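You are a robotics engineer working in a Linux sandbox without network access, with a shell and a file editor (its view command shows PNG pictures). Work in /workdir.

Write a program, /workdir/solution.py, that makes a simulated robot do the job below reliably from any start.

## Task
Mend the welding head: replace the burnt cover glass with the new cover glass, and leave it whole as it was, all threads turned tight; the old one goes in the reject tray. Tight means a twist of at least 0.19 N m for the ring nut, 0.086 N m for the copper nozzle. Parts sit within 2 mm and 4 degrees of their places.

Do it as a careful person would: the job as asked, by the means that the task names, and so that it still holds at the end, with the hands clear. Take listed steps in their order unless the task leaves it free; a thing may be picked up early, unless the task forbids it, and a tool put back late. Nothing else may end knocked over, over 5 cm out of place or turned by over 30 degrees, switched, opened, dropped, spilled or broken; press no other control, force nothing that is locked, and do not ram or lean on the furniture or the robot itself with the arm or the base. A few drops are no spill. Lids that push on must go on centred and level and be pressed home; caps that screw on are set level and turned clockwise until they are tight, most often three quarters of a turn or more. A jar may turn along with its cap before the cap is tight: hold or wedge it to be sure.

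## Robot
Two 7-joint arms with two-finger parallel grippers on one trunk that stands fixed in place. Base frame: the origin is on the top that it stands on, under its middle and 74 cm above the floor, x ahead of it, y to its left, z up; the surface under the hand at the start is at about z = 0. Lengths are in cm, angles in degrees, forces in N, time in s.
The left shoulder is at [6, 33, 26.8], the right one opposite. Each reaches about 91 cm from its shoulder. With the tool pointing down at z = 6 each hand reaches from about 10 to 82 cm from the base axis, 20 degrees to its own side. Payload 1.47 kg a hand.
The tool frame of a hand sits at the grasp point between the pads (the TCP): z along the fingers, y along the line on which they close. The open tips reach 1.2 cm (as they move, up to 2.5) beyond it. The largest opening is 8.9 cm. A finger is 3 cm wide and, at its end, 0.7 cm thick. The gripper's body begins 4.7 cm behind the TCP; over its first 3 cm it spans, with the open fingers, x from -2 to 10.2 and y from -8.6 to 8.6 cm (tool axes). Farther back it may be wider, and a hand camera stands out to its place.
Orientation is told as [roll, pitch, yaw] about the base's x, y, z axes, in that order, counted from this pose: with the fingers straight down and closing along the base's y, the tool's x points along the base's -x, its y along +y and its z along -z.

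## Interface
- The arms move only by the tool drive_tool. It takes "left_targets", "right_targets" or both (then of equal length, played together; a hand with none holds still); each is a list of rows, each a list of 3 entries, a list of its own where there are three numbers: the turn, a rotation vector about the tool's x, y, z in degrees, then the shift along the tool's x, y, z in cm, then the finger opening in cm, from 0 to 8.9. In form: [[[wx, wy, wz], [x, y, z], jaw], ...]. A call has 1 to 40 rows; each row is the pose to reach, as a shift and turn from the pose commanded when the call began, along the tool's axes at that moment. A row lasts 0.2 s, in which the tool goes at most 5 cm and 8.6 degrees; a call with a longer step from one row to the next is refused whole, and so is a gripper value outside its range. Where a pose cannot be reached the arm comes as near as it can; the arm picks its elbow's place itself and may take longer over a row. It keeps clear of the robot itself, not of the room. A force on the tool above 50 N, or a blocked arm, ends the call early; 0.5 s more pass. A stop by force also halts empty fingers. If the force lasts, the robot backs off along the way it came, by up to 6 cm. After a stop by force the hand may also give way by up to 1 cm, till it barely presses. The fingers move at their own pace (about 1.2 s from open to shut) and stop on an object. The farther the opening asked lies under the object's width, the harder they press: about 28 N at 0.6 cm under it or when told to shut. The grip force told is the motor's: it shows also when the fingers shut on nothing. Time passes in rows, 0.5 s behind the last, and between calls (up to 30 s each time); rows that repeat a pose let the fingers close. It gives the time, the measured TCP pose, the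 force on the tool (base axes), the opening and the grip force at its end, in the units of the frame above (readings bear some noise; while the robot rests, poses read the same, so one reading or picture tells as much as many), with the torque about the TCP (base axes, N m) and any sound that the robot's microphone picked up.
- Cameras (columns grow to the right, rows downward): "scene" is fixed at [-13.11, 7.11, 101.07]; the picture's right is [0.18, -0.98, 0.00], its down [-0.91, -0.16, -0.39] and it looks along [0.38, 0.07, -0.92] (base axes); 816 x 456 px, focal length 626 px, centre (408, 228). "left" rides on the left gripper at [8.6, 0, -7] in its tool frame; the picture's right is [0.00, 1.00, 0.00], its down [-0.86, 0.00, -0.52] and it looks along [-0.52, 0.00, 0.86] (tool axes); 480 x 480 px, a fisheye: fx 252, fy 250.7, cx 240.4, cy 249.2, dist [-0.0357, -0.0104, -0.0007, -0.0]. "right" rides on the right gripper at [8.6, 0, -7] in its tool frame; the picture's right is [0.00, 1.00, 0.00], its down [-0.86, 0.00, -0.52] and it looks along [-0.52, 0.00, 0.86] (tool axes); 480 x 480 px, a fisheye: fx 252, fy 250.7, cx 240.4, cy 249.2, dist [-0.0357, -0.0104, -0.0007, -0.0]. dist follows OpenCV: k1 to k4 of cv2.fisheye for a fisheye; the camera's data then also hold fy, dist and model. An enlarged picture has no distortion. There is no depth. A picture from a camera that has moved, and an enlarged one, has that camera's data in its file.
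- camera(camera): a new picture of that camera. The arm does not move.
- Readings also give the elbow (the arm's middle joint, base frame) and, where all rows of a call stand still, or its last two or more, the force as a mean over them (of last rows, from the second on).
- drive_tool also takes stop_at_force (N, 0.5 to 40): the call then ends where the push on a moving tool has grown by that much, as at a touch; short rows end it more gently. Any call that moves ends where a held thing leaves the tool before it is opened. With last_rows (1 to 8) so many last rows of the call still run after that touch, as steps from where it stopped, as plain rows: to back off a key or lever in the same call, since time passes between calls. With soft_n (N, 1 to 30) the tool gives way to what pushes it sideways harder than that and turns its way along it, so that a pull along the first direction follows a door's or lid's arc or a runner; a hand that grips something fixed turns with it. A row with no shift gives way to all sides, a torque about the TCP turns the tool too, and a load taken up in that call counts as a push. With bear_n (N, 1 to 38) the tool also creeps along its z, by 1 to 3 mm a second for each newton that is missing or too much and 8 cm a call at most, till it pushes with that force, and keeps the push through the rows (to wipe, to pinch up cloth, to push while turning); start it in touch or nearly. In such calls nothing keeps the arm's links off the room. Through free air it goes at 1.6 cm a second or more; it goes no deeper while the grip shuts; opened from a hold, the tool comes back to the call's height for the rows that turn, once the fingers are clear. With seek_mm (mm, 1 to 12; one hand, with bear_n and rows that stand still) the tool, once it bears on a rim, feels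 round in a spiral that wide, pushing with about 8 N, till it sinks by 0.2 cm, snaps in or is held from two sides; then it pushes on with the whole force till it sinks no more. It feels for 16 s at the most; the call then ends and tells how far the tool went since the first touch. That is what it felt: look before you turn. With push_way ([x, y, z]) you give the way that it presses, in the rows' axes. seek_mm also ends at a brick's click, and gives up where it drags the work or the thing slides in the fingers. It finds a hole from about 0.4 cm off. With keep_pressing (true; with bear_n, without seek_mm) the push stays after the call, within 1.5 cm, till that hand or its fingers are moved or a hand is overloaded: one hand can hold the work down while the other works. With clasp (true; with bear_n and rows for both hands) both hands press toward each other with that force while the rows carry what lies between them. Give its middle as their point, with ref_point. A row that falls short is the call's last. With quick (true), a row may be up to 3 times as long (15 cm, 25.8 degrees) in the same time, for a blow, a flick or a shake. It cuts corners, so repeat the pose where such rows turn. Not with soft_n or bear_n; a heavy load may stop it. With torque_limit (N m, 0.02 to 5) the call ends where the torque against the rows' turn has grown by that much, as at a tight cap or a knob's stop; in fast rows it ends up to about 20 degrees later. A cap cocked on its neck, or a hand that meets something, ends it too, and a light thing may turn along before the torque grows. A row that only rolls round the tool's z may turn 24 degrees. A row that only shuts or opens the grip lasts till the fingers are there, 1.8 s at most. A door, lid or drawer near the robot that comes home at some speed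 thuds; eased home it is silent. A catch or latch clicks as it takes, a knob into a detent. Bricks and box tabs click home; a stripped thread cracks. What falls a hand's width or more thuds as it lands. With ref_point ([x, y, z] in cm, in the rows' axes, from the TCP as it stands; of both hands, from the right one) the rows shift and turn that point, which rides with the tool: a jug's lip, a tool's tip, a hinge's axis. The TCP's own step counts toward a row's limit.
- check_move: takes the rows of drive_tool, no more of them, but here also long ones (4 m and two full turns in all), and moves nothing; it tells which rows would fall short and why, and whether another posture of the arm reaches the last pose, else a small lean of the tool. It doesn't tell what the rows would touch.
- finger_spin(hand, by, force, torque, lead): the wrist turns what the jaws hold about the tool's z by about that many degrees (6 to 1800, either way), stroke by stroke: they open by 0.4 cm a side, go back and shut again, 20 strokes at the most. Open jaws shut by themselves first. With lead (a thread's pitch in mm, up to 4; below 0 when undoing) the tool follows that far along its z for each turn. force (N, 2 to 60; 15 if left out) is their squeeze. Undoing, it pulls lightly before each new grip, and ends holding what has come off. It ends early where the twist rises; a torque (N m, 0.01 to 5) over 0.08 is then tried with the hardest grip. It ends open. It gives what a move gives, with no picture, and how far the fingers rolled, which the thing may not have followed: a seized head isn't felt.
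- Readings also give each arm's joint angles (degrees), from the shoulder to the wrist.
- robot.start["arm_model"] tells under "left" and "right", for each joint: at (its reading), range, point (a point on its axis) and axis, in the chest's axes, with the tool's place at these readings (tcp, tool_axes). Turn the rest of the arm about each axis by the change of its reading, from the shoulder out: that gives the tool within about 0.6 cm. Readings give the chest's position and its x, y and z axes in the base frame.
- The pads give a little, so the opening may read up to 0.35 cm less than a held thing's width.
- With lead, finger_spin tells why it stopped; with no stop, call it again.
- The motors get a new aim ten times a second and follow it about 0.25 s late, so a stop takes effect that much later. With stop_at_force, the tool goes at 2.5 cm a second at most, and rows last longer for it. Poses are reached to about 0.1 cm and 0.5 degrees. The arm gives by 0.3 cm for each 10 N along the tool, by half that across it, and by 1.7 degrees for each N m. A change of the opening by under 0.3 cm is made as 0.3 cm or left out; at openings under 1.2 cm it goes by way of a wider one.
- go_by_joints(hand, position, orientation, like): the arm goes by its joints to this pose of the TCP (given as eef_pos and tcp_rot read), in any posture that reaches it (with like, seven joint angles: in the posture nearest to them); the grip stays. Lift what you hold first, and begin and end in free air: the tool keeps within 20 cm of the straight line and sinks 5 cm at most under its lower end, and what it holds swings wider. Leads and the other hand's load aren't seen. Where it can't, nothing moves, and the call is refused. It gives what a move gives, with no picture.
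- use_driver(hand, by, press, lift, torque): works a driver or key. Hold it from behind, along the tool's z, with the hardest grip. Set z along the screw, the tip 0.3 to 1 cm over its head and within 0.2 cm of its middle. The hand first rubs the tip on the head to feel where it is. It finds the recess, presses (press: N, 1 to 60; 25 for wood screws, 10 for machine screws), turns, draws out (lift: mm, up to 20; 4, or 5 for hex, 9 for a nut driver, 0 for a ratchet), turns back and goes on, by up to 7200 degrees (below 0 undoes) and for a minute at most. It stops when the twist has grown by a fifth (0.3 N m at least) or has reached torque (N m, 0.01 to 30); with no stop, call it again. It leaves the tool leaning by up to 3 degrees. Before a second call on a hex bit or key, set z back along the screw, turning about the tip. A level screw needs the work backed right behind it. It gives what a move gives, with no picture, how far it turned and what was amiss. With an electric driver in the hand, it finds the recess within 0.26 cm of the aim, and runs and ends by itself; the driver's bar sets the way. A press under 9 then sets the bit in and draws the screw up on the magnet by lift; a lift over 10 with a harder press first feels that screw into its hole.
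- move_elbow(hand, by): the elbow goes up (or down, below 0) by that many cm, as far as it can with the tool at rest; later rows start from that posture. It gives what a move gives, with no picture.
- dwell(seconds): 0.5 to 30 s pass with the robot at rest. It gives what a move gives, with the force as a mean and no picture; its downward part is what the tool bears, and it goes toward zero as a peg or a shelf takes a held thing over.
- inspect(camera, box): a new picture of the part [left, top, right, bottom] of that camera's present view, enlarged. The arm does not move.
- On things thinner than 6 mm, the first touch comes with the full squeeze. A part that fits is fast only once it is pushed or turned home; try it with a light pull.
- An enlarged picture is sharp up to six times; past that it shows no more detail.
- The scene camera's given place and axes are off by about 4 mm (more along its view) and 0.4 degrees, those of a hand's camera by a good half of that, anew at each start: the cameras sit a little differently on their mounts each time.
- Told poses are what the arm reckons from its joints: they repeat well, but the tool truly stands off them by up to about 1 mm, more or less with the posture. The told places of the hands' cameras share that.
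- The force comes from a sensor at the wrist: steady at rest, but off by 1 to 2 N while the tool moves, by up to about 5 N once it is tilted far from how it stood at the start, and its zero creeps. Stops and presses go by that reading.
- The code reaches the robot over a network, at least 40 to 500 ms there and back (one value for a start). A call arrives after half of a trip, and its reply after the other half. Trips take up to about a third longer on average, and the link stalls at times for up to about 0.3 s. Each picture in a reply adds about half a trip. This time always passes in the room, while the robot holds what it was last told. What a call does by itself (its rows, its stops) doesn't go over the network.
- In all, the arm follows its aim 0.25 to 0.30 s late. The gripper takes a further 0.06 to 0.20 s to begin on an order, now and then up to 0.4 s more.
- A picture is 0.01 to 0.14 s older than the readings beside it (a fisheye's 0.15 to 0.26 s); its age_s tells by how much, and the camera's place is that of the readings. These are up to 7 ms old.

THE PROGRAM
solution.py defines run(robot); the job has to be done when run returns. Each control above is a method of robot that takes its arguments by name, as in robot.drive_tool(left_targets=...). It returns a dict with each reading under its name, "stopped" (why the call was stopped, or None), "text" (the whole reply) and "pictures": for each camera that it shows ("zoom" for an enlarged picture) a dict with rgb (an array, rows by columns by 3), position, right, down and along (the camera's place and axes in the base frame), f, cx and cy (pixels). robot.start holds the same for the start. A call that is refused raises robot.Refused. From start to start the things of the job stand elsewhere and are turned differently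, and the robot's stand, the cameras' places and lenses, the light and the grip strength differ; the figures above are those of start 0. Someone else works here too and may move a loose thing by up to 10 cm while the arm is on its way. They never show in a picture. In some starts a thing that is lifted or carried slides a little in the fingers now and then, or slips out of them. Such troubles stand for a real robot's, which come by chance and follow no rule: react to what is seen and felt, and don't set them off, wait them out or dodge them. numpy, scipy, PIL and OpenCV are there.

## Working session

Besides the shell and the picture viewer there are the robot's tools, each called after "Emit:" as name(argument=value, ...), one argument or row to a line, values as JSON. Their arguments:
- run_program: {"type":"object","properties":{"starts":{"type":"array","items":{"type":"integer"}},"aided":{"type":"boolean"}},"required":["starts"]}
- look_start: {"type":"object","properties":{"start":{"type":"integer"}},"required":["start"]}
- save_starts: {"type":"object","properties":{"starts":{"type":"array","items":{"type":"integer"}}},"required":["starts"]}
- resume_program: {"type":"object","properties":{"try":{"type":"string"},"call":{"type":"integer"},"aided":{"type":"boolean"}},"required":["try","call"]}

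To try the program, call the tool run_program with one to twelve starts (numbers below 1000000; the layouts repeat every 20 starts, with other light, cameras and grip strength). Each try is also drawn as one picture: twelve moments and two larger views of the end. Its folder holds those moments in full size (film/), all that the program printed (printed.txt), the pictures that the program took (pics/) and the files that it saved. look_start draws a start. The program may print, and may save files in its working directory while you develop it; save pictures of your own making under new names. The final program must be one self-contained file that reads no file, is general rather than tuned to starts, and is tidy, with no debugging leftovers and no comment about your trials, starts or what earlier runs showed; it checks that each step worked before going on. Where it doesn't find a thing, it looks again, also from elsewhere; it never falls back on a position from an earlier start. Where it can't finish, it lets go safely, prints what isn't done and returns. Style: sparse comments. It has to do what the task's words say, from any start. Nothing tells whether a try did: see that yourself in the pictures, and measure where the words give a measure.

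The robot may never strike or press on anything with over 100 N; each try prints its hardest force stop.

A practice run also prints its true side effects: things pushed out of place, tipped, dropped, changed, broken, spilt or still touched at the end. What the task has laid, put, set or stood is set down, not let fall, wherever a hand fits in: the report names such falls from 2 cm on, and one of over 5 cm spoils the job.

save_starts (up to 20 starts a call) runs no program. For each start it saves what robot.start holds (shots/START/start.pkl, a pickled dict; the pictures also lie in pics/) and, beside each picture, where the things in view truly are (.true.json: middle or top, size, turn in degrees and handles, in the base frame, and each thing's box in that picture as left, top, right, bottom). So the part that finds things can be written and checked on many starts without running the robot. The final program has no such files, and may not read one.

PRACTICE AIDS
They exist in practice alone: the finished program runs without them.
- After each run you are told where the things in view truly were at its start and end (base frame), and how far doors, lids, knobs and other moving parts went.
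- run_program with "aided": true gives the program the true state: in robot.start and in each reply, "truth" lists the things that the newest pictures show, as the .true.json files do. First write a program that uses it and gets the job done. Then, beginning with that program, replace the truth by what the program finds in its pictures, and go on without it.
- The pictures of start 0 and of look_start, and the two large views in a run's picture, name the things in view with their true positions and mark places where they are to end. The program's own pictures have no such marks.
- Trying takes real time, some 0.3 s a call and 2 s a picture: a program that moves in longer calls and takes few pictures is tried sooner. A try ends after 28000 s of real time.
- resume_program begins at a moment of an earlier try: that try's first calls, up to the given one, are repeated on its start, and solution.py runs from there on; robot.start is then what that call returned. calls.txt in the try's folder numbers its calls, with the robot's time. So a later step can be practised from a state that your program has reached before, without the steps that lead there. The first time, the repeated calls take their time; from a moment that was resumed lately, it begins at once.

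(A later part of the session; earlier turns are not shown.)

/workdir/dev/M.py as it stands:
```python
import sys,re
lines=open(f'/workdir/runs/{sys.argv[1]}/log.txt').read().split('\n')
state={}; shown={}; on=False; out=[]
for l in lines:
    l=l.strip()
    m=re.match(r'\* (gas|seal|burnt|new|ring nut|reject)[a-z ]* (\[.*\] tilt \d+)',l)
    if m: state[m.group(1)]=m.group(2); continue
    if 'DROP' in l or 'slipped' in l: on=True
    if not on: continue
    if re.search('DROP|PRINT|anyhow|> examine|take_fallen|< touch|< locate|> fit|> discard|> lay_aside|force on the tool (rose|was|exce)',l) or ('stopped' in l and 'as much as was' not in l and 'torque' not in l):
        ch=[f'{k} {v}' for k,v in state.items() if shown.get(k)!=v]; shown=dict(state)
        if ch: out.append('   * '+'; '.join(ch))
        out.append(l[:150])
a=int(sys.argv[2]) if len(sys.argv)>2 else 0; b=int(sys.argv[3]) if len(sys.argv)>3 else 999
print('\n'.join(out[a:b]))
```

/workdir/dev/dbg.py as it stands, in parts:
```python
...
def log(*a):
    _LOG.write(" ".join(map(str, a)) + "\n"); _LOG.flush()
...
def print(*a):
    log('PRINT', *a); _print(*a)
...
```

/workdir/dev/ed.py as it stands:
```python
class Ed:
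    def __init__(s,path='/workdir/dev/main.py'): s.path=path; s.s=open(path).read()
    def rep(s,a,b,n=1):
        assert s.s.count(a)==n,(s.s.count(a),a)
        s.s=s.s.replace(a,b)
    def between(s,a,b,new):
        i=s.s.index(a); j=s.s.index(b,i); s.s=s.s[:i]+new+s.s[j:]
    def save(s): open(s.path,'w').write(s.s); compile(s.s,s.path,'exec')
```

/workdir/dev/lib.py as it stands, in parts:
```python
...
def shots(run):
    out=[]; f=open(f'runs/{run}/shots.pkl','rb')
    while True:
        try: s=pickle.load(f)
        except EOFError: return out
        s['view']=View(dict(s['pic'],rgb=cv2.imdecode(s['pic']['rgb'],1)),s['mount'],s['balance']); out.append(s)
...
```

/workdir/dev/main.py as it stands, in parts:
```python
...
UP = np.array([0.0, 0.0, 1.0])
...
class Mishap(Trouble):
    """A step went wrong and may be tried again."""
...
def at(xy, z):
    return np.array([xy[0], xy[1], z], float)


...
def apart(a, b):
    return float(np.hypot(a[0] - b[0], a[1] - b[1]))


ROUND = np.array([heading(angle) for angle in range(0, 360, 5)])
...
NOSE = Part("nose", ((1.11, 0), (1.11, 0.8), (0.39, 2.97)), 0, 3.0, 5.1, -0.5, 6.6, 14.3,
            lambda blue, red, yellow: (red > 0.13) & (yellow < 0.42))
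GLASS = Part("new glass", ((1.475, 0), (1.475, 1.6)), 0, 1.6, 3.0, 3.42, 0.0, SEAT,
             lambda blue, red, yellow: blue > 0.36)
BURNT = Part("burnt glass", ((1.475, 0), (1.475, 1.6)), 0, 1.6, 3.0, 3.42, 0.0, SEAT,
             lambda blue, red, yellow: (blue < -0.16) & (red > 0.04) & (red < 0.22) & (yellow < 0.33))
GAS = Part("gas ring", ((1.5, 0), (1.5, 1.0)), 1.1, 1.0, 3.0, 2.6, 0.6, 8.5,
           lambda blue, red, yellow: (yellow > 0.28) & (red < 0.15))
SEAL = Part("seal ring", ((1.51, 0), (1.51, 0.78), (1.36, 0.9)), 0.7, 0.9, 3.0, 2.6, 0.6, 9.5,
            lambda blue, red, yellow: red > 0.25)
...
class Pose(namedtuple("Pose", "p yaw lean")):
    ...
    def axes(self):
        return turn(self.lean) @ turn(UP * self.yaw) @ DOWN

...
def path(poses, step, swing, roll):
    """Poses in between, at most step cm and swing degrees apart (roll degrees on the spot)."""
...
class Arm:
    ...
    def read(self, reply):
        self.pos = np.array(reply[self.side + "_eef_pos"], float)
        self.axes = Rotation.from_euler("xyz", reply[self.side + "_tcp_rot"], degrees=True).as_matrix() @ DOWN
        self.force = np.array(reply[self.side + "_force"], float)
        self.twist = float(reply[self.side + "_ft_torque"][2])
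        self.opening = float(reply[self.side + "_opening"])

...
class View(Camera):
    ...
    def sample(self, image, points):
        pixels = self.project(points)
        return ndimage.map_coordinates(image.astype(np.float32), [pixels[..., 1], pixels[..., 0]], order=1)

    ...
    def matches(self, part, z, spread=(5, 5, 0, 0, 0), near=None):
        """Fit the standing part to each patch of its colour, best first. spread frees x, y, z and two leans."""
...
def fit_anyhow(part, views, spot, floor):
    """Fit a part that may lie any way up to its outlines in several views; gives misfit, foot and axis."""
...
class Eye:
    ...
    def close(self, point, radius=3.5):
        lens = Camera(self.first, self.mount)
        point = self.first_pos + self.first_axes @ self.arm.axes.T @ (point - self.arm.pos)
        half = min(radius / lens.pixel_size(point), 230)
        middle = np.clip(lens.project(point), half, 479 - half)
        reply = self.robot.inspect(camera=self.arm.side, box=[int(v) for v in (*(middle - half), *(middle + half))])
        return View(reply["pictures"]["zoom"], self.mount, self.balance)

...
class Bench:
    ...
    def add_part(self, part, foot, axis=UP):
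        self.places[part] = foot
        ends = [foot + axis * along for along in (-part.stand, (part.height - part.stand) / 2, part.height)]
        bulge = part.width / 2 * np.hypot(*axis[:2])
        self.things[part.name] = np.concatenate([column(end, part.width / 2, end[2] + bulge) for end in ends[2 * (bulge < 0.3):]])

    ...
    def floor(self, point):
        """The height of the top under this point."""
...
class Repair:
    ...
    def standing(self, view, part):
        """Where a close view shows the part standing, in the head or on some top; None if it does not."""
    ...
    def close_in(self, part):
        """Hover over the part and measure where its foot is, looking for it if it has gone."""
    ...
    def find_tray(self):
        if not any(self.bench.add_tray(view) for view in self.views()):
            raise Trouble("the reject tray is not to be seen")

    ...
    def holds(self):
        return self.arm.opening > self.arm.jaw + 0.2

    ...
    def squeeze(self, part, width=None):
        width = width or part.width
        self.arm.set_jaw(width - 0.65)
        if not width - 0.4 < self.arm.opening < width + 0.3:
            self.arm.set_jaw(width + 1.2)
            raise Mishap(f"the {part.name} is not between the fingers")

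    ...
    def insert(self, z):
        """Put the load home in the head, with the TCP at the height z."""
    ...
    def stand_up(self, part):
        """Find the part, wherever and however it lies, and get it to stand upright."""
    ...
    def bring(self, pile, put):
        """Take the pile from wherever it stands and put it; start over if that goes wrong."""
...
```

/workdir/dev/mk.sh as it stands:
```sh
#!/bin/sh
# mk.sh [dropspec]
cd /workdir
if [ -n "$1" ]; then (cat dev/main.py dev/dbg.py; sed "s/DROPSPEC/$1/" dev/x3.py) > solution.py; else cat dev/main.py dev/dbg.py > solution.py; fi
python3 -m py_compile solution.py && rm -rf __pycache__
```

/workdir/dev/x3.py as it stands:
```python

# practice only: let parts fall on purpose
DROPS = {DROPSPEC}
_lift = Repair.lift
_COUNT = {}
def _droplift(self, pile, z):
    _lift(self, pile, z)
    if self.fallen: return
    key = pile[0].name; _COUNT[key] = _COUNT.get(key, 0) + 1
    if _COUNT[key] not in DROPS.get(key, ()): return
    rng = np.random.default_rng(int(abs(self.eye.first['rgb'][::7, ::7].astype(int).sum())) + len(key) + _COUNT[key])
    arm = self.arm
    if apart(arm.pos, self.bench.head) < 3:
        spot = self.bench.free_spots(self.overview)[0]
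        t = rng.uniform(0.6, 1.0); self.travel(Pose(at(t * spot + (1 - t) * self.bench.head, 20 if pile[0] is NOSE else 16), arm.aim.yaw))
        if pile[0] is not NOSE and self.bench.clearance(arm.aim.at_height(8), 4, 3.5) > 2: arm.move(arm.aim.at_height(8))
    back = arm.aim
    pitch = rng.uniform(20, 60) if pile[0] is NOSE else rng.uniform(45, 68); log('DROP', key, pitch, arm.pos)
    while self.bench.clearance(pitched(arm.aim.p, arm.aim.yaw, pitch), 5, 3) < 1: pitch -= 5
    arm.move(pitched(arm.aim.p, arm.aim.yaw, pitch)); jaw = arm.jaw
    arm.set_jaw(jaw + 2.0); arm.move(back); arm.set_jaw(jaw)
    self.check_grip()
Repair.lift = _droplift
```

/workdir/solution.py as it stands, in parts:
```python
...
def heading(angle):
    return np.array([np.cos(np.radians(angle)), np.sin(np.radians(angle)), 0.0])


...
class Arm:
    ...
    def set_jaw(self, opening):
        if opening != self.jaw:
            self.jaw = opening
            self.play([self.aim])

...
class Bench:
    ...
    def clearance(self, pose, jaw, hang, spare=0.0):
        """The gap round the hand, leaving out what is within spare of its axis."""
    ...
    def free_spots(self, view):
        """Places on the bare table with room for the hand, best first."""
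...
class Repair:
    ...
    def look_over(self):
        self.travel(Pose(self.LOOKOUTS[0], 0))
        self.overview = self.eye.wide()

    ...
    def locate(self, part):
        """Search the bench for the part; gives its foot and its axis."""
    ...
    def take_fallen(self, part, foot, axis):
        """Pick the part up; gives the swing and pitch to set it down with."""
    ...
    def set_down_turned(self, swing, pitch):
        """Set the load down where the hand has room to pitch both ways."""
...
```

View /workdir/dev/o.png

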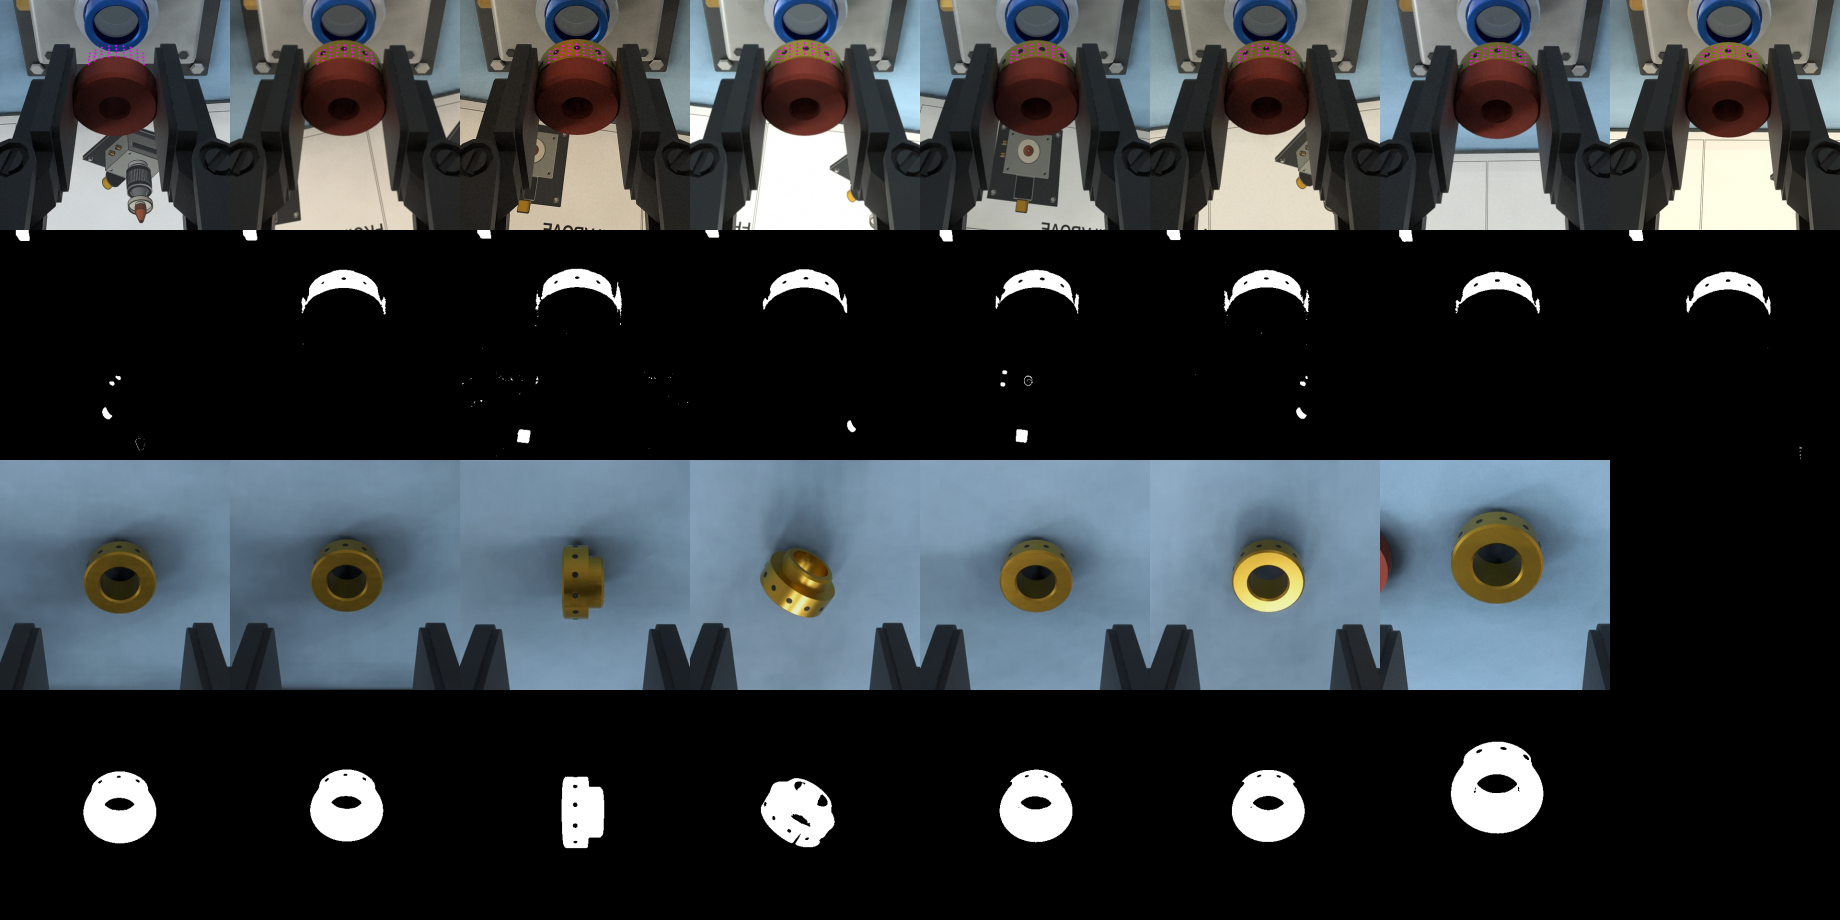

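```bash
cd /workdir && python3 - <<'E'
import sys; sys.path.insert(0,'/workdir/dev')
from ed import Ed
e=Ed()
e.rep('((1.5, 0), (1.5, 1.0)), 1.1,','((1.5, 0), (1.5, 0.9), (1.4, 1.0)), 1.03,')
e.rep('(yellow > 0.28) & (red < 0.15))','(blue < -0.08) & (red < 0.24) & (yellow > 0.11))')
e.rep('nozzle[0] + 38','nozzle[0] + 42')
e.between('    def close_in(self','    def find_tray(self','''    def close_in(self, part):
        """Hover over the part and measure where its foot is, looking for it if it has gone."""
        def hover(place, shun=()):
            low = place[2] + part.grip - (GAS.height if part is SEAL and self.on_gas(place) else 0)
            self.hover(place, low, place[2] + part.height + (4.6 if part is NOSE else 6.5), shun)

        yaws = []
        while part not in self.fallen and len(yaws) < 2:
            place = self.bench.places[part]
            hover(place, yaws)
            foot = self.standing(self.eye.close(place + UP * part.height / 2), part)
            if foot is not None:
                self.bench.add_part(part, foot)
                if np.linalg.norm(foot - place) < 1.2:
                    return foot
            yaws.append(self.arm.aim.yaw)
        foot = self.stand_up(part)
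        hover(foot)
        return foot

    def on_gas(self, seal):
        under = GAS.home if apart(seal, self.bench.head) < 1.5 else self.bench.floor(seal) + GAS.stand
        return seal[2] > under + GAS.height / 2

''')
e.rep('''                self.fallen -= {GAS, SEAL} if part is SEAL and self.on_gas(foot) else {part}
                return
''','''                self.fallen -= {GAS, SEAL} if part is SEAL and self.on_gas(foot) else {part}
                return foot
''')
e.between('    def check_grip(self','    def squeeze(self','''    def lose(self, parts):
        self.fallen.update(parts)
        self.bench.places.update({part: at(self.arm.pos, 0) for part in parts})
        raise Mishap(f"the {parts[0].name} slipped out of the fingers")

    def check_grip(self):
        if self.held and not self.holds():
            self.lose(self.held)

''')
e.rep('''        found = self.eye.close(foot + UP * top.height / 2).matches(top, foot[2], spread, foot)
''','''        view = self.eye.close(foot + UP * top.height / 2)
        wall = foot - UP * under / 2 + base.width / 2 * ROUND[ROUND @ self.arm.axes[:, 0] > 0.75]
        if base is not top and view.sample(base.colour(*view.tints), wall).mean() < 0.15:
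            self.held = (top,)
            self.lose((base,))
        found = view.matches(top, foot[2], spread, foot)
''')
e.rep('''                else:
                    for part in pile if put == self.fit else reversed(pile):
                        self.bring((part,), put)
                    return
''','''                else:
                    if apart(foot, self.bench.head) < 4:
                        self.bring((top,), self.lay_aside)
                    for part in pile if put == self.fit else (base,):
                        self.bring((part,), put)
                    return
''')
e.save()
E
cat > dev/t17.py <<'E'
exec(open('/workdir/dev/lib.py').read())
NAMES={GAS:'gas ring',SEAL:'seal ring',BURNT:'burnt cover glass',GLASS:'new cover glass'}
for run in sys.argv[1:]:
  A=[s for s in shots(run) if s['kind']=='close' and len(s['args'])>1]
  for part,name in NAMES.items():
    S=[s for s in A if name in s['truth'] and apart(s['args'][0],s['truth'][name][0])<1.5]
    for a,b in list(zip(S,S[1:])):
        if a['truth'][name]!=b['truth'][name]: continue
        m,f,ax=fit_anyhow(part,[a['view'],b['view']],b['args'][0],0)
        st=[[(q.foot.round(2).tolist(),round(float(q.misfit),3)) for q in x['view'].matches(part,part.stand)[:1]] for x in (a,b)]
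        print(run,name,b['truth'][name],round(m,3),f.round(2),ax.round(2),st)
E
python3 dev/t17.py 027_start59 027_start42
```

```text
027_start59 gas ring ([18.8, 18.0, 0.8], 0, -88.0) 0.014 [18.77 18.05  0.61] [-0.01 -0.    1.  ] [[([18.78, 18.05, 0.6], 0.013)], [([18.76, 18.05, 0.6], 0.014)]]
027_start59 gas ring ([24.9, -21.8, 1.5], 90, 0.0) 0.028 [ 24.9  -21.62   1.48] [ 0. -1. -0.] [[([25.19, -22.08, 0.6], 0.262)], [([25.04, -22.35, 0.6], 0.094)]]
027_start59 gas ring ([32.2, -26.7, 0.8], 0, 134.0) 0.015 [ 32.24 -26.76   0.61] [-0.01  0.01  1.  ] [[([32.23, -26.77, 0.6], 0.015)], [([32.24, -26.76, 0.6], 0.012)]]
027_start59 gas ring ([25.1, -18.8, 0.8], 0, -135.0) 0.022 [ 25.1  -18.78   1.43] [ 0.07 -0.05 -1.  ] [[([25.1, -18.8, 0.6], 0.016)], [([25.12, -18.77, 0.6], 0.015)]]
027_start59 gas ring ([27.6, -22.1, 0.8], 0, -148.0) 0.016 [ 27.63 -22.1    0.6 ] [-0.01  0.    1.  ] [[([27.62, -22.1, 0.6], 0.014)], [([27.63, -22.09, 0.6], 0.012)]]
027_start59 gas ring ([29.6, -25.6, 0.8], 0, -136.0) 0.015 [ 29.58 -25.59   0.6 ] [-0.01  0.01  1.  ] [[([29.56, -25.59, 0.6], 0.015)], [([29.58, -25.59, 0.6], 0.013)]]
027_start59 gas ring ([43.9, -25.9, 1.5], 90, -29.0) 0.035 [ 44.01 -25.8    1.48] [-0.48 -0.88 -0.01] [[([44.12, -26.15, 0.6], 0.265)], [([43.91, -26.51, 0.6], 0.191)]]
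027_start59 gas ring ([43.9, -25.9, 1.5], 90, -29.0) 0.025 [ 44.02 -25.82   1.47] [-0.49 -0.87 -0.  ] [[([43.91, -26.51, 0.6], 0.191)], [([43.68, -26.45, 0.6], 0.101)]]
027_start59 gas ring ([43.9, -25.9, 1.5], 90, -29.0) 0.034 [ 44.02 -25.82   1.47] [-0.47 -0.88  0.01] [[([43.68, -26.45, 0.6], 0.101)], [([43.48, -26.29, 0.6], 0.185)]]
027_start59 gas ring ([43.9, -25.9, 1.5], 90, -29.0) 0.043 [ 44.02 -25.82   1.47] [-0.46 -0.89  0.  ] [[([43.48, -26.29, 0.6], 0.185)], [([44.13, -26.16, 0.6], 0.26)]]
027_start59 seal ring ([13.3, 18.0, 0.8], 0, -90.0) 0.021 [13.33 18.09  1.31] [ 0.   -0.03 -1.  ] [[([13.32, 18.08, 0.6], 0.026)], [([13.3, 18.04, 0.6], 0.029)]]
027_start42 gas ring ([16.3, 18.9, 0.8], 0, -90.0) inf [16.87 18.91  1.1 ] [0. 0. 1.] [[([16.36, 18.9, 0.6], 1.081)], [([16.3, 18.86, 0.6], 1.167)]]
027_start42 seal ring ([16.3, 18.9, 1.8], 0, -89.0) 0.048 [16.32 18.87  1.61] [-0.    0.04  1.  ] [[([16.9, 18.9, 0.6], 0.133)], [([16.51, 19.33, 0.6], 0.134)]]
027_start42 burnt cover glass ([30.6, 2.7, 0.8], 0, -84.0) 0.057 [30.67  2.69 -0.03] [-0. -0.  1.] [[([30.6, 2.66, 0.0], 0.007)], [([30.58, 2.6, 0.0], 0.009)]]
027_start42 new cover glass ([8.9, -6.9, 0.8], 0, 91.0) 0.026 [ 8.95 -7.01  0.06] [-0.01  0.03  1.  ] [[([8.94, -6.93, 0.0], 0.014)], [([8.92, -6.98, 0.0], 0.014)]]
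027_start42 new cover glass ([7.2, -7.8, 0.8], 0, 94.0) 0.024 [ 7.27 -7.97  1.75] [-0.01  0.04 -1.  ] [[([7.21, -7.86, 0.0], 0.015)], [([7.26, -7.84, 0.0], 0.015)]]
```

```bash
cd /workdir && python3 - <<'E'
import sys; sys.path.insert(0,'/workdir/dev')
from ed import Ed
e=Ed()
e.rep('[min(above, 0.1 * above * (part is not NOSE))] * 6','[min(above, 0.4 * np.tanh(above) * (part is not NOSE))] * 6')
e.save()
E
cat > dev/x4.py <<'E'

# practice only: turn parts upside down on purpose
_locate = Repair.locate
_FLIP = [False]
def _fliplocate(self, part):
    foot, axis = _locate(self, part)
    return (foot + axis * part.height, -axis) if _FLIP[0] else (foot, axis)
Repair.locate = _fliplocate
_bring = Repair.bring
def _flipbring(self, pile, put):
    if pile == (BURNT,):
        _bring(self, (SEAL,), self.lay_aside)
        _FLIP[0] = True
        for part in (SEAL, GAS):
            log('DROP flip', part.name)
            try: self.stand_up(part)
            except Trouble as t: print('flip failed', t)
            self.fallen.add(part)
        _FLIP[0] = False
        log('DROP flipped')
    return _bring(self, pile, put)
Repair.bring = _flipbring
E
cat dev/main.py dev/dbg.py dev/x4.py > solution.py
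```

```text
(no output)
```

Emit:
run_program(
  starts=[57,59,14],
  aided=true,
)

```text
start 57: the program ran to its end; ended at 844 s after 604 calls; force stops 0; side effects: none; picture: runs/028_start57/film.png
truly, at the start (base frame, cm): new cover glass middle [18.1, 5.2, 0.8], turned -49.0 degrees; nose cone middle [22.0, 20.0, 11.4], turned -90.0 degrees; spatter shield middle [22.0, 20.0, 13.9], turned -90.0 degrees; ring nut middle [22.0, 20.0, 9.0], turned -90.0 degrees; copper nozzle middle [22.0, 20.0, 15.8], turned -90.0 degrees; reject tray top [24.4, -9.4, 0.4], turned 125.0 degrees; leaflet middle [44.4, 29.9, 13.3], turned -81.0 degrees; reject tray middle [24.4, -9.4, 1.3], turned 125.0 degrees
truly, at the end (base frame, cm): new cover glass middle [22.0, 20.0, 7.7], turned -46.0 degrees; nose cone middle [22.1, 20.0, 11.4], turned -91.0 degrees; spatter shield middle [22.1, 20.0, 13.9], turned -91.0 degrees; ring nut middle [22.0, 20.0, 9.0], turned -118.0 degrees; copper nozzle middle [22.1, 20.0, 15.8], turned -91.0 degrees; burnt cover glass middle [24.3, -9.4, 1.2], turned -89.0 degrees; reject tray top [24.4, -9.3, 0.4], turned 126.0 degrees; leaflet middle [44.4, 29.9, 13.3], turned -81.0 degrees; reject tray middle [24.4, -9.3, 1.3], turned 126.0 degrees
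The cover glass is replaced and the ring nut is tight.
t 843.8 calls 604

start 59: the program ran to its end; ended at 858 s after 481 calls; force stops 0; side effects: none; picture: runs/028_start59/film.png
truly, at the start (base frame, cm): new cover glass middle [37.2, -2.9, 0.8], turned -74.0 degrees; nose cone middle [32.0, 20.0, 11.4], turned -90.0 degrees; spatter shield middle [32.0, 20.0, 13.9], turned -90.0 degrees; ring nut middle [32.0, 20.0, 9.0], turned -90.0 degrees; copper nozzle middle [32.0, 20.0, 15.8], turned -90.0 degrees; reject tray top [38.6, -13.3, 0.4], turned -97.0 degrees; leaflet middle [54.8, 23.2, 13.3], turned -100.0 degrees; reject tray middle [38.6, -13.3, 1.3], turned -97.0 degrees
truly, at the end (base frame, cm): new cover glass middle [32.0, 20.0, 7.7], turned 15.0 degrees; nose cone middle [32.0, 20.0, 11.4], turned -76.0 degrees; spatter shield middle [32.0, 20.0, 13.9], turned -76.0 degrees; ring nut middle [32.0, 20.0, 9.0], turned -104.0 degrees; copper nozzle middle [32.0, 20.0, 15.8], turned -76.0 degrees; burnt cover glass middle [38.8, -13.3, 1.2], turned -92.0 degrees; reject tray top [38.6, -13.3, 0.4], turned -97.0 degrees; leaflet middle [54.8, 23.2, 13.3], turned -100.0 degrees; reject tray middle [38.6, -13.3, 1.3], turned -97.0 degrees
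The cover glass is replaced and the ring nut is tight.
t 857.6 calls 481

start 14: the program ran to its end; ended at 491 s after 323 calls; force stops 0; side effects: none; picture: runs/028_start14/film.png
truly, at the start (base frame, cm): new cover glass middle [4.6, 10.3, 0.8], turned 76.0 degrees; nose cone middle [12.0, 20.0, 11.4], turned -90.0 degrees; spatter shield middle [12.0, 20.0, 13.9], turned -90.0 degrees; ring nut middle [12.0, 20.0, 9.0], turned -90.0 degrees; copper nozzle middle [12.0, 20.0, 15.8], turned -90.0 degrees; reject tray top [12.6, 0.5, 0.4], turned -90.0 degrees; leaflet middle [38.3, 17.9, 13.3], turned -94.0 degrees; bench bin middle [43.0, 78.0, 4.3], turned -93.0 degrees; bench bin middle [43.0, 62.0, 4.3], turned -90.0 degrees
truly, at the end (base frame, cm): new cover glass middle [4.6, 10.3, 0.8], turned 76.0 degrees; gas ring middle [17.9, 8.4, 0.8], turned 13.0 degrees; seal ring middle [35.9, -24.8, 0.8], turned -110.0 degrees; nose cone middle [15.1, -12.1, 3.8], turned 92.0 degrees; spatter shield middle [15.1, -12.1, 6.3], turned 92.0 degrees; ring nut middle [15.1, -12.0, 2.3], turned 118.0 degrees; copper nozzle middle [15.1, -12.1, 8.1], turned 92.0 degrees; reject tray top [12.6, 0.5, 0.4], turned -90.0 degrees; reject tray middle [12.6, 0.5, 1.3], turned -90.0 degrees; leaflet middle [38.3, 17.9, 13.3], turned -94.0 degrees
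flip failed there is no room to turn the gas ring over
Trying again: the gas ring is not where it was put
Trying again: the burnt glass slipped out of the fingers
Stopped: the burnt glass is not to be found. Not done: put the burnt glass in the tray; fit the new glass; put the rings back; screw the nose on tight
t 490.5 calls 323
```

```bash
cd /workdir && for r in 57 59; do python3 dev/M.py 028_start$r | sed -n '/flipped/,$p' | grep -v "> examine\|> take\|< locate" | cut -c1-120; echo; done; python3 dev/M.py 028_start14 | tail -42 | grep -v "> take\|< locate" | cut -c1-140
```

```text
DROP flipped
> discard ()
   * reject [24.4, -9.3, 1.3] tilt 0; burnt [24.3, -9.4, 1.2] tilt 0
< touch_down  = -0.05
   * new [18.1, 5.2, 5.4] tilt 0
> fit ()
   * new [22.0, 20.0, 8.3] tilt 0
< touch_down  = 0.54
[381] t=494.0 n=2 p=[21.99, 20.0, 10.27] rpy=[0.2, 0.2, -14.8] F=[-0.3, -0.7, 1.7] T=-0.01 o=3.0 g=18.8 the right tool w
   * new [22.0, 20.0, 7.7] tilt 0
anyhow seal ring 0.021 ([ 25.66 -23.21   0.89], [-0.  0. -1.])
< take_fallen  = (0, 67.73)
< touch_down  = -1.69
anyhow seal ring 0.026 ([ 34.3  -26.38   1.48], [-0.53  0.85 -0.  ])
< take_fallen  = (0, 68.06)
< touch_down  = -1.47
anyhow gas ring 0.022 ([ 47.81 -20.64   1.01], [ 0.01 -0.01 -1.  ])
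   * gas [48.5, -21.3, 7.8] tilt 158; seal [25.7, -23.2, 0.8] tilt 0
< take_fallen  = (0, 67.38)
   * gas [38.1, -26.1, 1.9] tilt 90
< touch_down  = -1.64
   * gas [37.9, -26.0, 1.5] tilt 90
anyhow gas ring 0.041 ([ 37.8  -26.17   1.48], [0.5  0.87 0.  ])
   * gas [38.2, -25.4, 7.9] tilt 68
< take_fallen  = (0, 67.99)
   * gas [47.8, -24.7, 0.8] tilt 0
< touch_down  = -1.32
   * gas [47.8, -24.7, 5.8] tilt 0
> fit ()
   * gas [22.0, 20.0, 8.7] tilt 0
< touch_down  = -0.02
   * seal [25.7, -23.2, 5.6] tilt 0
> fit ()
   * gas [21.9, 20.0, 8.7] tilt 0; seal [21.8, 19.9, 10.2] tilt 0
< touch_down  = 0.38
   * ring nut [22.0, 20.0, 9.5] tilt 0; gas [22.1, 20.0, 8.7] tilt 0; seal [22.1, 20.0, 9.7] tilt 0
< touch_down  = 0.09
   * ring nut [22.0, 20.0, 9.0] tilt 0
PRINT The cover glass is replaced and the ring nut is tight.
PRINT t 843.8 calls 604

DROP flipped
   * burnt [32.0, 20.0, 12.4] tilt 2
> discard ()
   * burnt [38.8, -13.3, 1.2] tilt 0
< touch_down  = 0.07
   * new [37.3, -2.9, 5.4] tilt 0
> fit ()
   * new [32.0, 20.0, 7.7] tilt 0
< touch_down  = -0.10
anyhow seal ring 0.023 ([ 22.89 -16.89   0.94], [-0.03  0.02 -1.  ])
   * seal [22.1, -16.5, 7.8] tilt 158
< take_fallen  = (0, 65.90)
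   * seal [17.2, -14.0, 1.9] tilt 92
< touch_down  = -1.61
   * seal [16.9, -14.3, 1.5] tilt 90
anyhow seal ring 0.032 ([ 16.79 -14.31   1.48], [1.   0.05 0.02])
   * seal [17.7, -14.3, 7.9] tilt 68
< take_fallen  = (0, 66.85)
   * seal [48.3, -27.1, 0.8] tilt 3
< touch_down  = -1.29
   * seal [48.3, -27.2, 0.8] tilt 0
anyhow gas ring 0.019 ([ 27.58 -25.13   1.06], [-0.   -0.04 -1.  ])
   * gas [27.6, -26.1, 7.8] tilt 158
< take_fallen  = (0, 65.96)
   * gas [25.0, -11.8, 1.9] tilt 92
< touch_down  = -1.62
   * gas [25.0, -14.4, 0.8] tilt 0
   * gas [25.0, -14.4, 5.7] tilt 0
> fit ()
   * gas [32.1, 20.0, 8.7] tilt 0
< touch_down  = 0.15
   * seal [48.3, -27.1, 5.5] tilt 1
> fit ()
   * gas [32.0, 20.1, 8.7] tilt 0; seal [31.9, 20.1, 9.7] tilt 1
< touch_down  = -0.05
   * ring nut [32.0, 20.0, 9.5] tilt 0; gas [32.0, 20.0, 8.7] tilt 0; seal [32.0, 20.0, 9.7] tilt 0
< touch_down  = 0.04
   * ring nut [32.0, 20.0, 9.0] tilt 0
PRINT The cover glass is replaced and the ring nut is tight.
PRINT t 857.6 calls 481

   * seal [35.8, -24.6, 1.1] tilt 176
< touch_down  = -1.66
   * seal [35.9, -24.8, 0.8] tilt 180
> examine (seal ring, [ 35.9  -24.46   1.1 ])
anyhow seal ring 0.035 ([ 35.83 -24.81   0.87], [-0.  0. -1.])
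DROP flip gas ring
> examine (gas ring, [ 28.99 -14.03   1.1 ])
   * gas [29.8, -13.7, 7.9] tilt 22
< take_fallen  = (0, 68.00)
   * gas [45.0, -25.8, 2.1] tilt 90
< touch_down  = -1.69
   * gas [44.8, -25.8, 1.5] tilt 90
> examine (gas ring, [ 44.61 -26.03   1.1 ])
anyhow gas ring 0.048 ([ 44.71 -25.64   1.44], [ 0. -1. -0.])
   * gas [44.8, -25.1, 8.2] tilt 112
< take_fallen  = (0, 68.00)
PRINT flip failed there is no room to turn the gas ring over
DROP flipped
> lay_aside ()
   * gas [21.7, 8.0, 1.7] tilt 113
< touch_down  = 0.31
   * gas [17.9, 8.4, 0.8] tilt 0
> examine (gas ring, [17.8   8.26  1.1 ])
PRINT Trying again: the gas ring is not where it was put
[275] t=429.6 n=3 p=[12.06, 19.82, 15.03] rpy=[0.0, 0.0, 14.9] F=[0.1, -0.4, -0.4] T=0.0 o=2.24 g=0.0 stopped in row 3 (right hand): the hel
   * burnt [10.2, 25.3, 6.8] tilt 151
PRINT Trying again: the burnt glass slipped out of the fingers
> examine (burnt glass, [12.63 27.64  1.5 ])
> examine (burnt glass, [25.45 20.08  1.5 ])
   * burnt [11.2, 26.0, 2.3] tilt 90
> examine (burnt glass, [22.87 20.45  1.5 ])
> examine (burnt glass, [17.87  8.11  1.1 ])
> examine (burnt glass, [11.15 26.23  1.9 ])
> examine (burnt glass, [ 44.69 -10.1    1.5 ])
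PRINT Stopped: the burnt glass is not to be found. Not done: put the burnt glass in the tray; fit the new glass; put the rings back; screw t
PRINT t 490.5 calls 323
```

```bash
cd /workdir && python3 - <<'E'
import sys; sys.path.insert(0,'/workdir/dev')
from ed import Ed
e=Ed()
e.rep('''        places = [(spot, yaw) for spot in self.bench.free_spots(self.overview)[:90:2] for yaw in self.yaws(spot, 30)]
        for spot, yaw in places:
''','''        spots = self.bench.free_spots(self.overview)[::2] + [at(self.arm.pos, 0)]
        for spot, yaw in ((spot, yaw) for spot in spots for yaw in self.yaws(spot, 20)):
''')
e.rep('self.bench.clearance(pose, jaw, self.hang) > 2 for pose in [goal, *turns]','self.bench.clearance(pose, jaw, self.hang) > 1.5 for pose in [*turns, goal]')
e.save()
E
cat > dev/x5.py <<'E'

_bring = Repair.bring
def _flipglass(self, pile, put):
    if pile == (GLASS,) and not _FLIP[1:]:
        _FLIP.append(1)
        self.arm.set_jaw(4.2)
        foot = self.close_in(GLASS); self.eye.close(foot + UP * 0.8, 2.0)
        self.look_over(); 
        self.set_down_turned(*self.take_fallen(GLASS, foot + UP * 1.6, -UP))
        foot, axis = self.locate(GLASS); self.look_over()
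        out = -heading(self._way)
        if axis @ out < 0: foot, axis = foot + axis * 1.6, -axis
        self.__class__._one = True
        self.set_down_turned(*self.take_fallen(GLASS, foot, axis)); self.fallen.add(GLASS)
        self.__class__._one = False
        foot = self.close_in(GLASS); self.eye.close(foot + UP * 0.8, 2.0)
    return _bring(self, pile, put)
_FLIP = [0]
_holds = Repair.holds_on
def _h(self, part, foot, axis):
    hs = _holds(self, part, foot, axis)
    if getattr(self, '_one', False): hs = [h for h in hs if -heading(h[0].yaw) @ axis > 0.5] or hs
    elif part is GLASS and axis[2] < -0.99: hs = [(h[0], h[1], 0, 68) for h in hs if np.linalg.norm(h[0].lean) > 10]
    return hs
Repair.holds_on = _h
_sdt = Repair.set_down_turned
def _s(self, *a):
    _sdt(self, *a); self._way = self.arm.aim.yaw
Repair.set_down_turned = _s
Repair.bring = _flipglass
E
dev/mk.sh "'nose': (1,)"; cat dev/x5.py >> solution.py
```

```text
(no output)
```

Emit:
run_program(
  starts=[57,59,42,43],
  aided=true,
)

```text
start 57: the program ran to its end; ended at 443 s after 313 calls; force stops 0; side effects: none; picture: runs/029_start57/film.png
truly, at the start (base frame, cm): new cover glass middle [18.1, 5.2, 0.8], turned -49.0 degrees; nose cone middle [22.0, 20.0, 11.4], turned -90.0 degrees; spatter shield middle [22.0, 20.0, 13.9], turned -90.0 degrees; ring nut middle [22.0, 20.0, 9.0], turned -90.0 degrees; copper nozzle middle [22.0, 20.0, 15.8], turned -90.0 degrees; reject tray top [24.4, -9.4, 0.4], turned 125.0 degrees; leaflet middle [44.4, 29.9, 13.3], turned -81.0 degrees; reject tray middle [24.4, -9.4, 1.3], turned 125.0 degrees
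truly, at the end (base frame, cm): new cover glass middle [22.0, 20.0, 7.7], turned -45.0 degrees; nose cone middle [22.1, 20.0, 11.4], turned -129.0 degrees; spatter shield middle [22.1, 20.0, 13.9], turned -129.0 degrees; ring nut middle [22.0, 20.0, 9.0], turned -170.0 degrees; copper nozzle middle [22.1, 20.0, 15.8], turned -129.0 degrees; burnt cover glass middle [24.4, -9.4, 1.2], turned -90.0 degrees; reject tray top [24.4, -9.4, 0.4], turned 125.0 degrees; leaflet middle [44.4, 29.9, 13.3], turned -81.0 degrees; reject tray middle [24.4, -9.4, 1.3], turned 125.0 degrees
Trying again: the nose slipped out of the fingers
The cover glass is replaced and the ring nut is tight.
t 443.2 calls 313

start 59: the program ran to its end; ended at 561 s after 321 calls; force stops 0; side effects: none; picture: runs/029_start59/film.png
truly, at the start (base frame, cm): new cover glass middle [37.2, -2.9, 0.8], turned -74.0 degrees; nose cone middle [32.0, 20.0, 11.4], turned -90.0 degrees; spatter shield middle [32.0, 20.0, 13.9], turned -90.0 degrees; ring nut middle [32.0, 20.0, 9.0], turned -90.0 degrees; copper nozzle middle [32.0, 20.0, 15.8], turned -90.0 degrees; reject tray top [38.6, -13.3, 0.4], turned -97.0 degrees; leaflet middle [54.8, 23.2, 13.3], turned -100.0 degrees; reject tray middle [38.6, -13.3, 1.3], turned -97.0 degrees
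truly, at the end (base frame, cm): new cover glass middle [37.2, -2.9, 0.8], turned -74.0 degrees; gas ring middle [32.0, 20.1, 8.7], turned -90.0 degrees; seal ring middle [32.0, 20.1, 9.7], turned -90.0 degrees; nose cone middle [28.7, 9.8, 2.5], turned -99.0 degrees; spatter shield middle [31.1, 9.4, 2.4], turned -99.0 degrees; ring nut middle [28.0, 9.9, 2.6], turned -99.0 degrees; copper nozzle middle [33.0, 9.1, 2.4], turned -99.0 degrees; burnt cover glass middle [32.0, 20.0, 7.7], turned -89.0 degrees; reject tray top [38.6, -13.3, 0.4], turned -97.0 degrees; leaflet middle [54.8, 23.2, 13.3], turned -100.0 degrees; reject tray middle [38.6, -13.3, 1.3], turned -97.0 degrees
Trying again: the nose slipped out of the fingers
Trying again: the nose is not between the fingers
Trying again: the nose is not between the fingers
Trying again: the nose is not between the fingers
Trying again: the nose is not between the fingers
Trying again: the nose is not between the fingers
Trying again: the nose is not between the fingers
Trying again: the nose is not between the fingers
Stopped: the nose cannot be stood up. Not done: take the nose off; take the rings out; put the burnt glass in the tray; fit the new glass; put the rings back; screw the nose on tight
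t 560.8 calls 321

start 42: the program ran to its end; ended at 438 s after 308 calls; force stops 0; side effects: none; picture: runs/029_start42/film.png
truly, at the start (base frame, cm): new cover glass middle [12.1, 0.9, 0.8], turned 85.0 degrees; nose cone middle [27.0, 25.0, 11.4], turned -90.0 degrees; spatter shield middle [27.0, 25.0, 13.9], turned -90.0 degrees; ring nut middle [27.0, 25.0, 9.0], turned -90.0 degrees; copper nozzle middle [27.0, 25.0, 15.8], turned -90.0 degrees; reject tray top [21.6, 7.5, 0.4], turned -84.0 degrees; leaflet middle [51.1, 30.2, 13.3], turned -71.0 degrees; reject tray middle [21.6, 7.5, 1.3], turned -84.0 degrees; bench bin middle [58.0, 67.0, 4.3], turned -90.0 degrees
truly, at the end (base frame, cm): new cover glass middle [27.0, 25.0, 7.7], turned -105.0 degrees; nose cone middle [27.0, 24.9, 11.4], turned -46.0 degrees; spatter shield middle [27.0, 24.9, 13.9], turned -46.0 degrees; ring nut middle [27.0, 25.0, 9.0], turned -86.0 degrees; copper nozzle middle [27.0, 24.9, 15.8], turned -46.0 degrees; burnt cover glass middle [21.5, 7.5, 1.2], turned -90.0 degrees; reject tray top [21.6, 7.5, 0.4], turned -84.0 degrees; leaflet middle [51.1, 30.2, 13.3], turned -71.0 degrees; reject tray middle [21.6, 7.5, 1.3], turned -84.0 degrees
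Trying again: the nose slipped out of the fingers
The cover glass is replaced and the ring nut is tight.
t 438.2 calls 308

start 43: the program ran to its end; ended at 1061 s after 598 calls; force stops 0; side effects: none; picture: runs/029_start43/film.png
truly, at the start (base frame, cm): new cover glass middle [32.3, -8.3, 0.8], turned -50.0 degrees; nose cone middle [27.0, 10.0, 11.4], turned -90.0 degrees; spatter shield middle [27.0, 10.0, 13.9], turned -90.0 degrees; ring nut middle [27.0, 10.0, 9.0], turned -90.0 degrees; copper nozzle middle [27.0, 10.0, 15.8], turned -90.0 degrees; reject tray top [13.9, 3.6, 0.4], turned 126.0 degrees; leaflet middle [53.7, 14.1, 13.3], turned -103.0 degrees
truly, at the end (base frame, cm): new cover glass middle [27.0, 10.0, 7.7], turned 30.0 degrees; nose cone middle [27.0, 9.9, 11.4], turned 48.0 degrees; spatter shield middle [27.0, 9.9, 13.9], turned 48.0 degrees; ring nut middle [27.0, 10.0, 9.0], turned 31.0 degrees; copper nozzle middle [27.0, 9.9, 15.8], turned 48.0 degrees; burnt cover glass middle [14.0, 3.8, 1.2], turned 121.0 degrees; reject tray top [14.0, 3.6, 0.4], turned 126.0 degrees; reject tray middle [14.0, 3.6, 1.3], turned 126.0 degrees; leaflet middle [53.7, 14.1, 13.3], turned -103.0 degrees
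Trying again: the nose slipped out of the fingers
Trying again: the nose is not between the fingers
Trying again: the nose is not between the fingers
Trying again: the nose is not between the fingers
Trying again: the nose is not between the fingers
Trying again: the nose is not between the fingers
The cover glass is replaced and the ring nut is tight.
t 1061.3 calls 598
```

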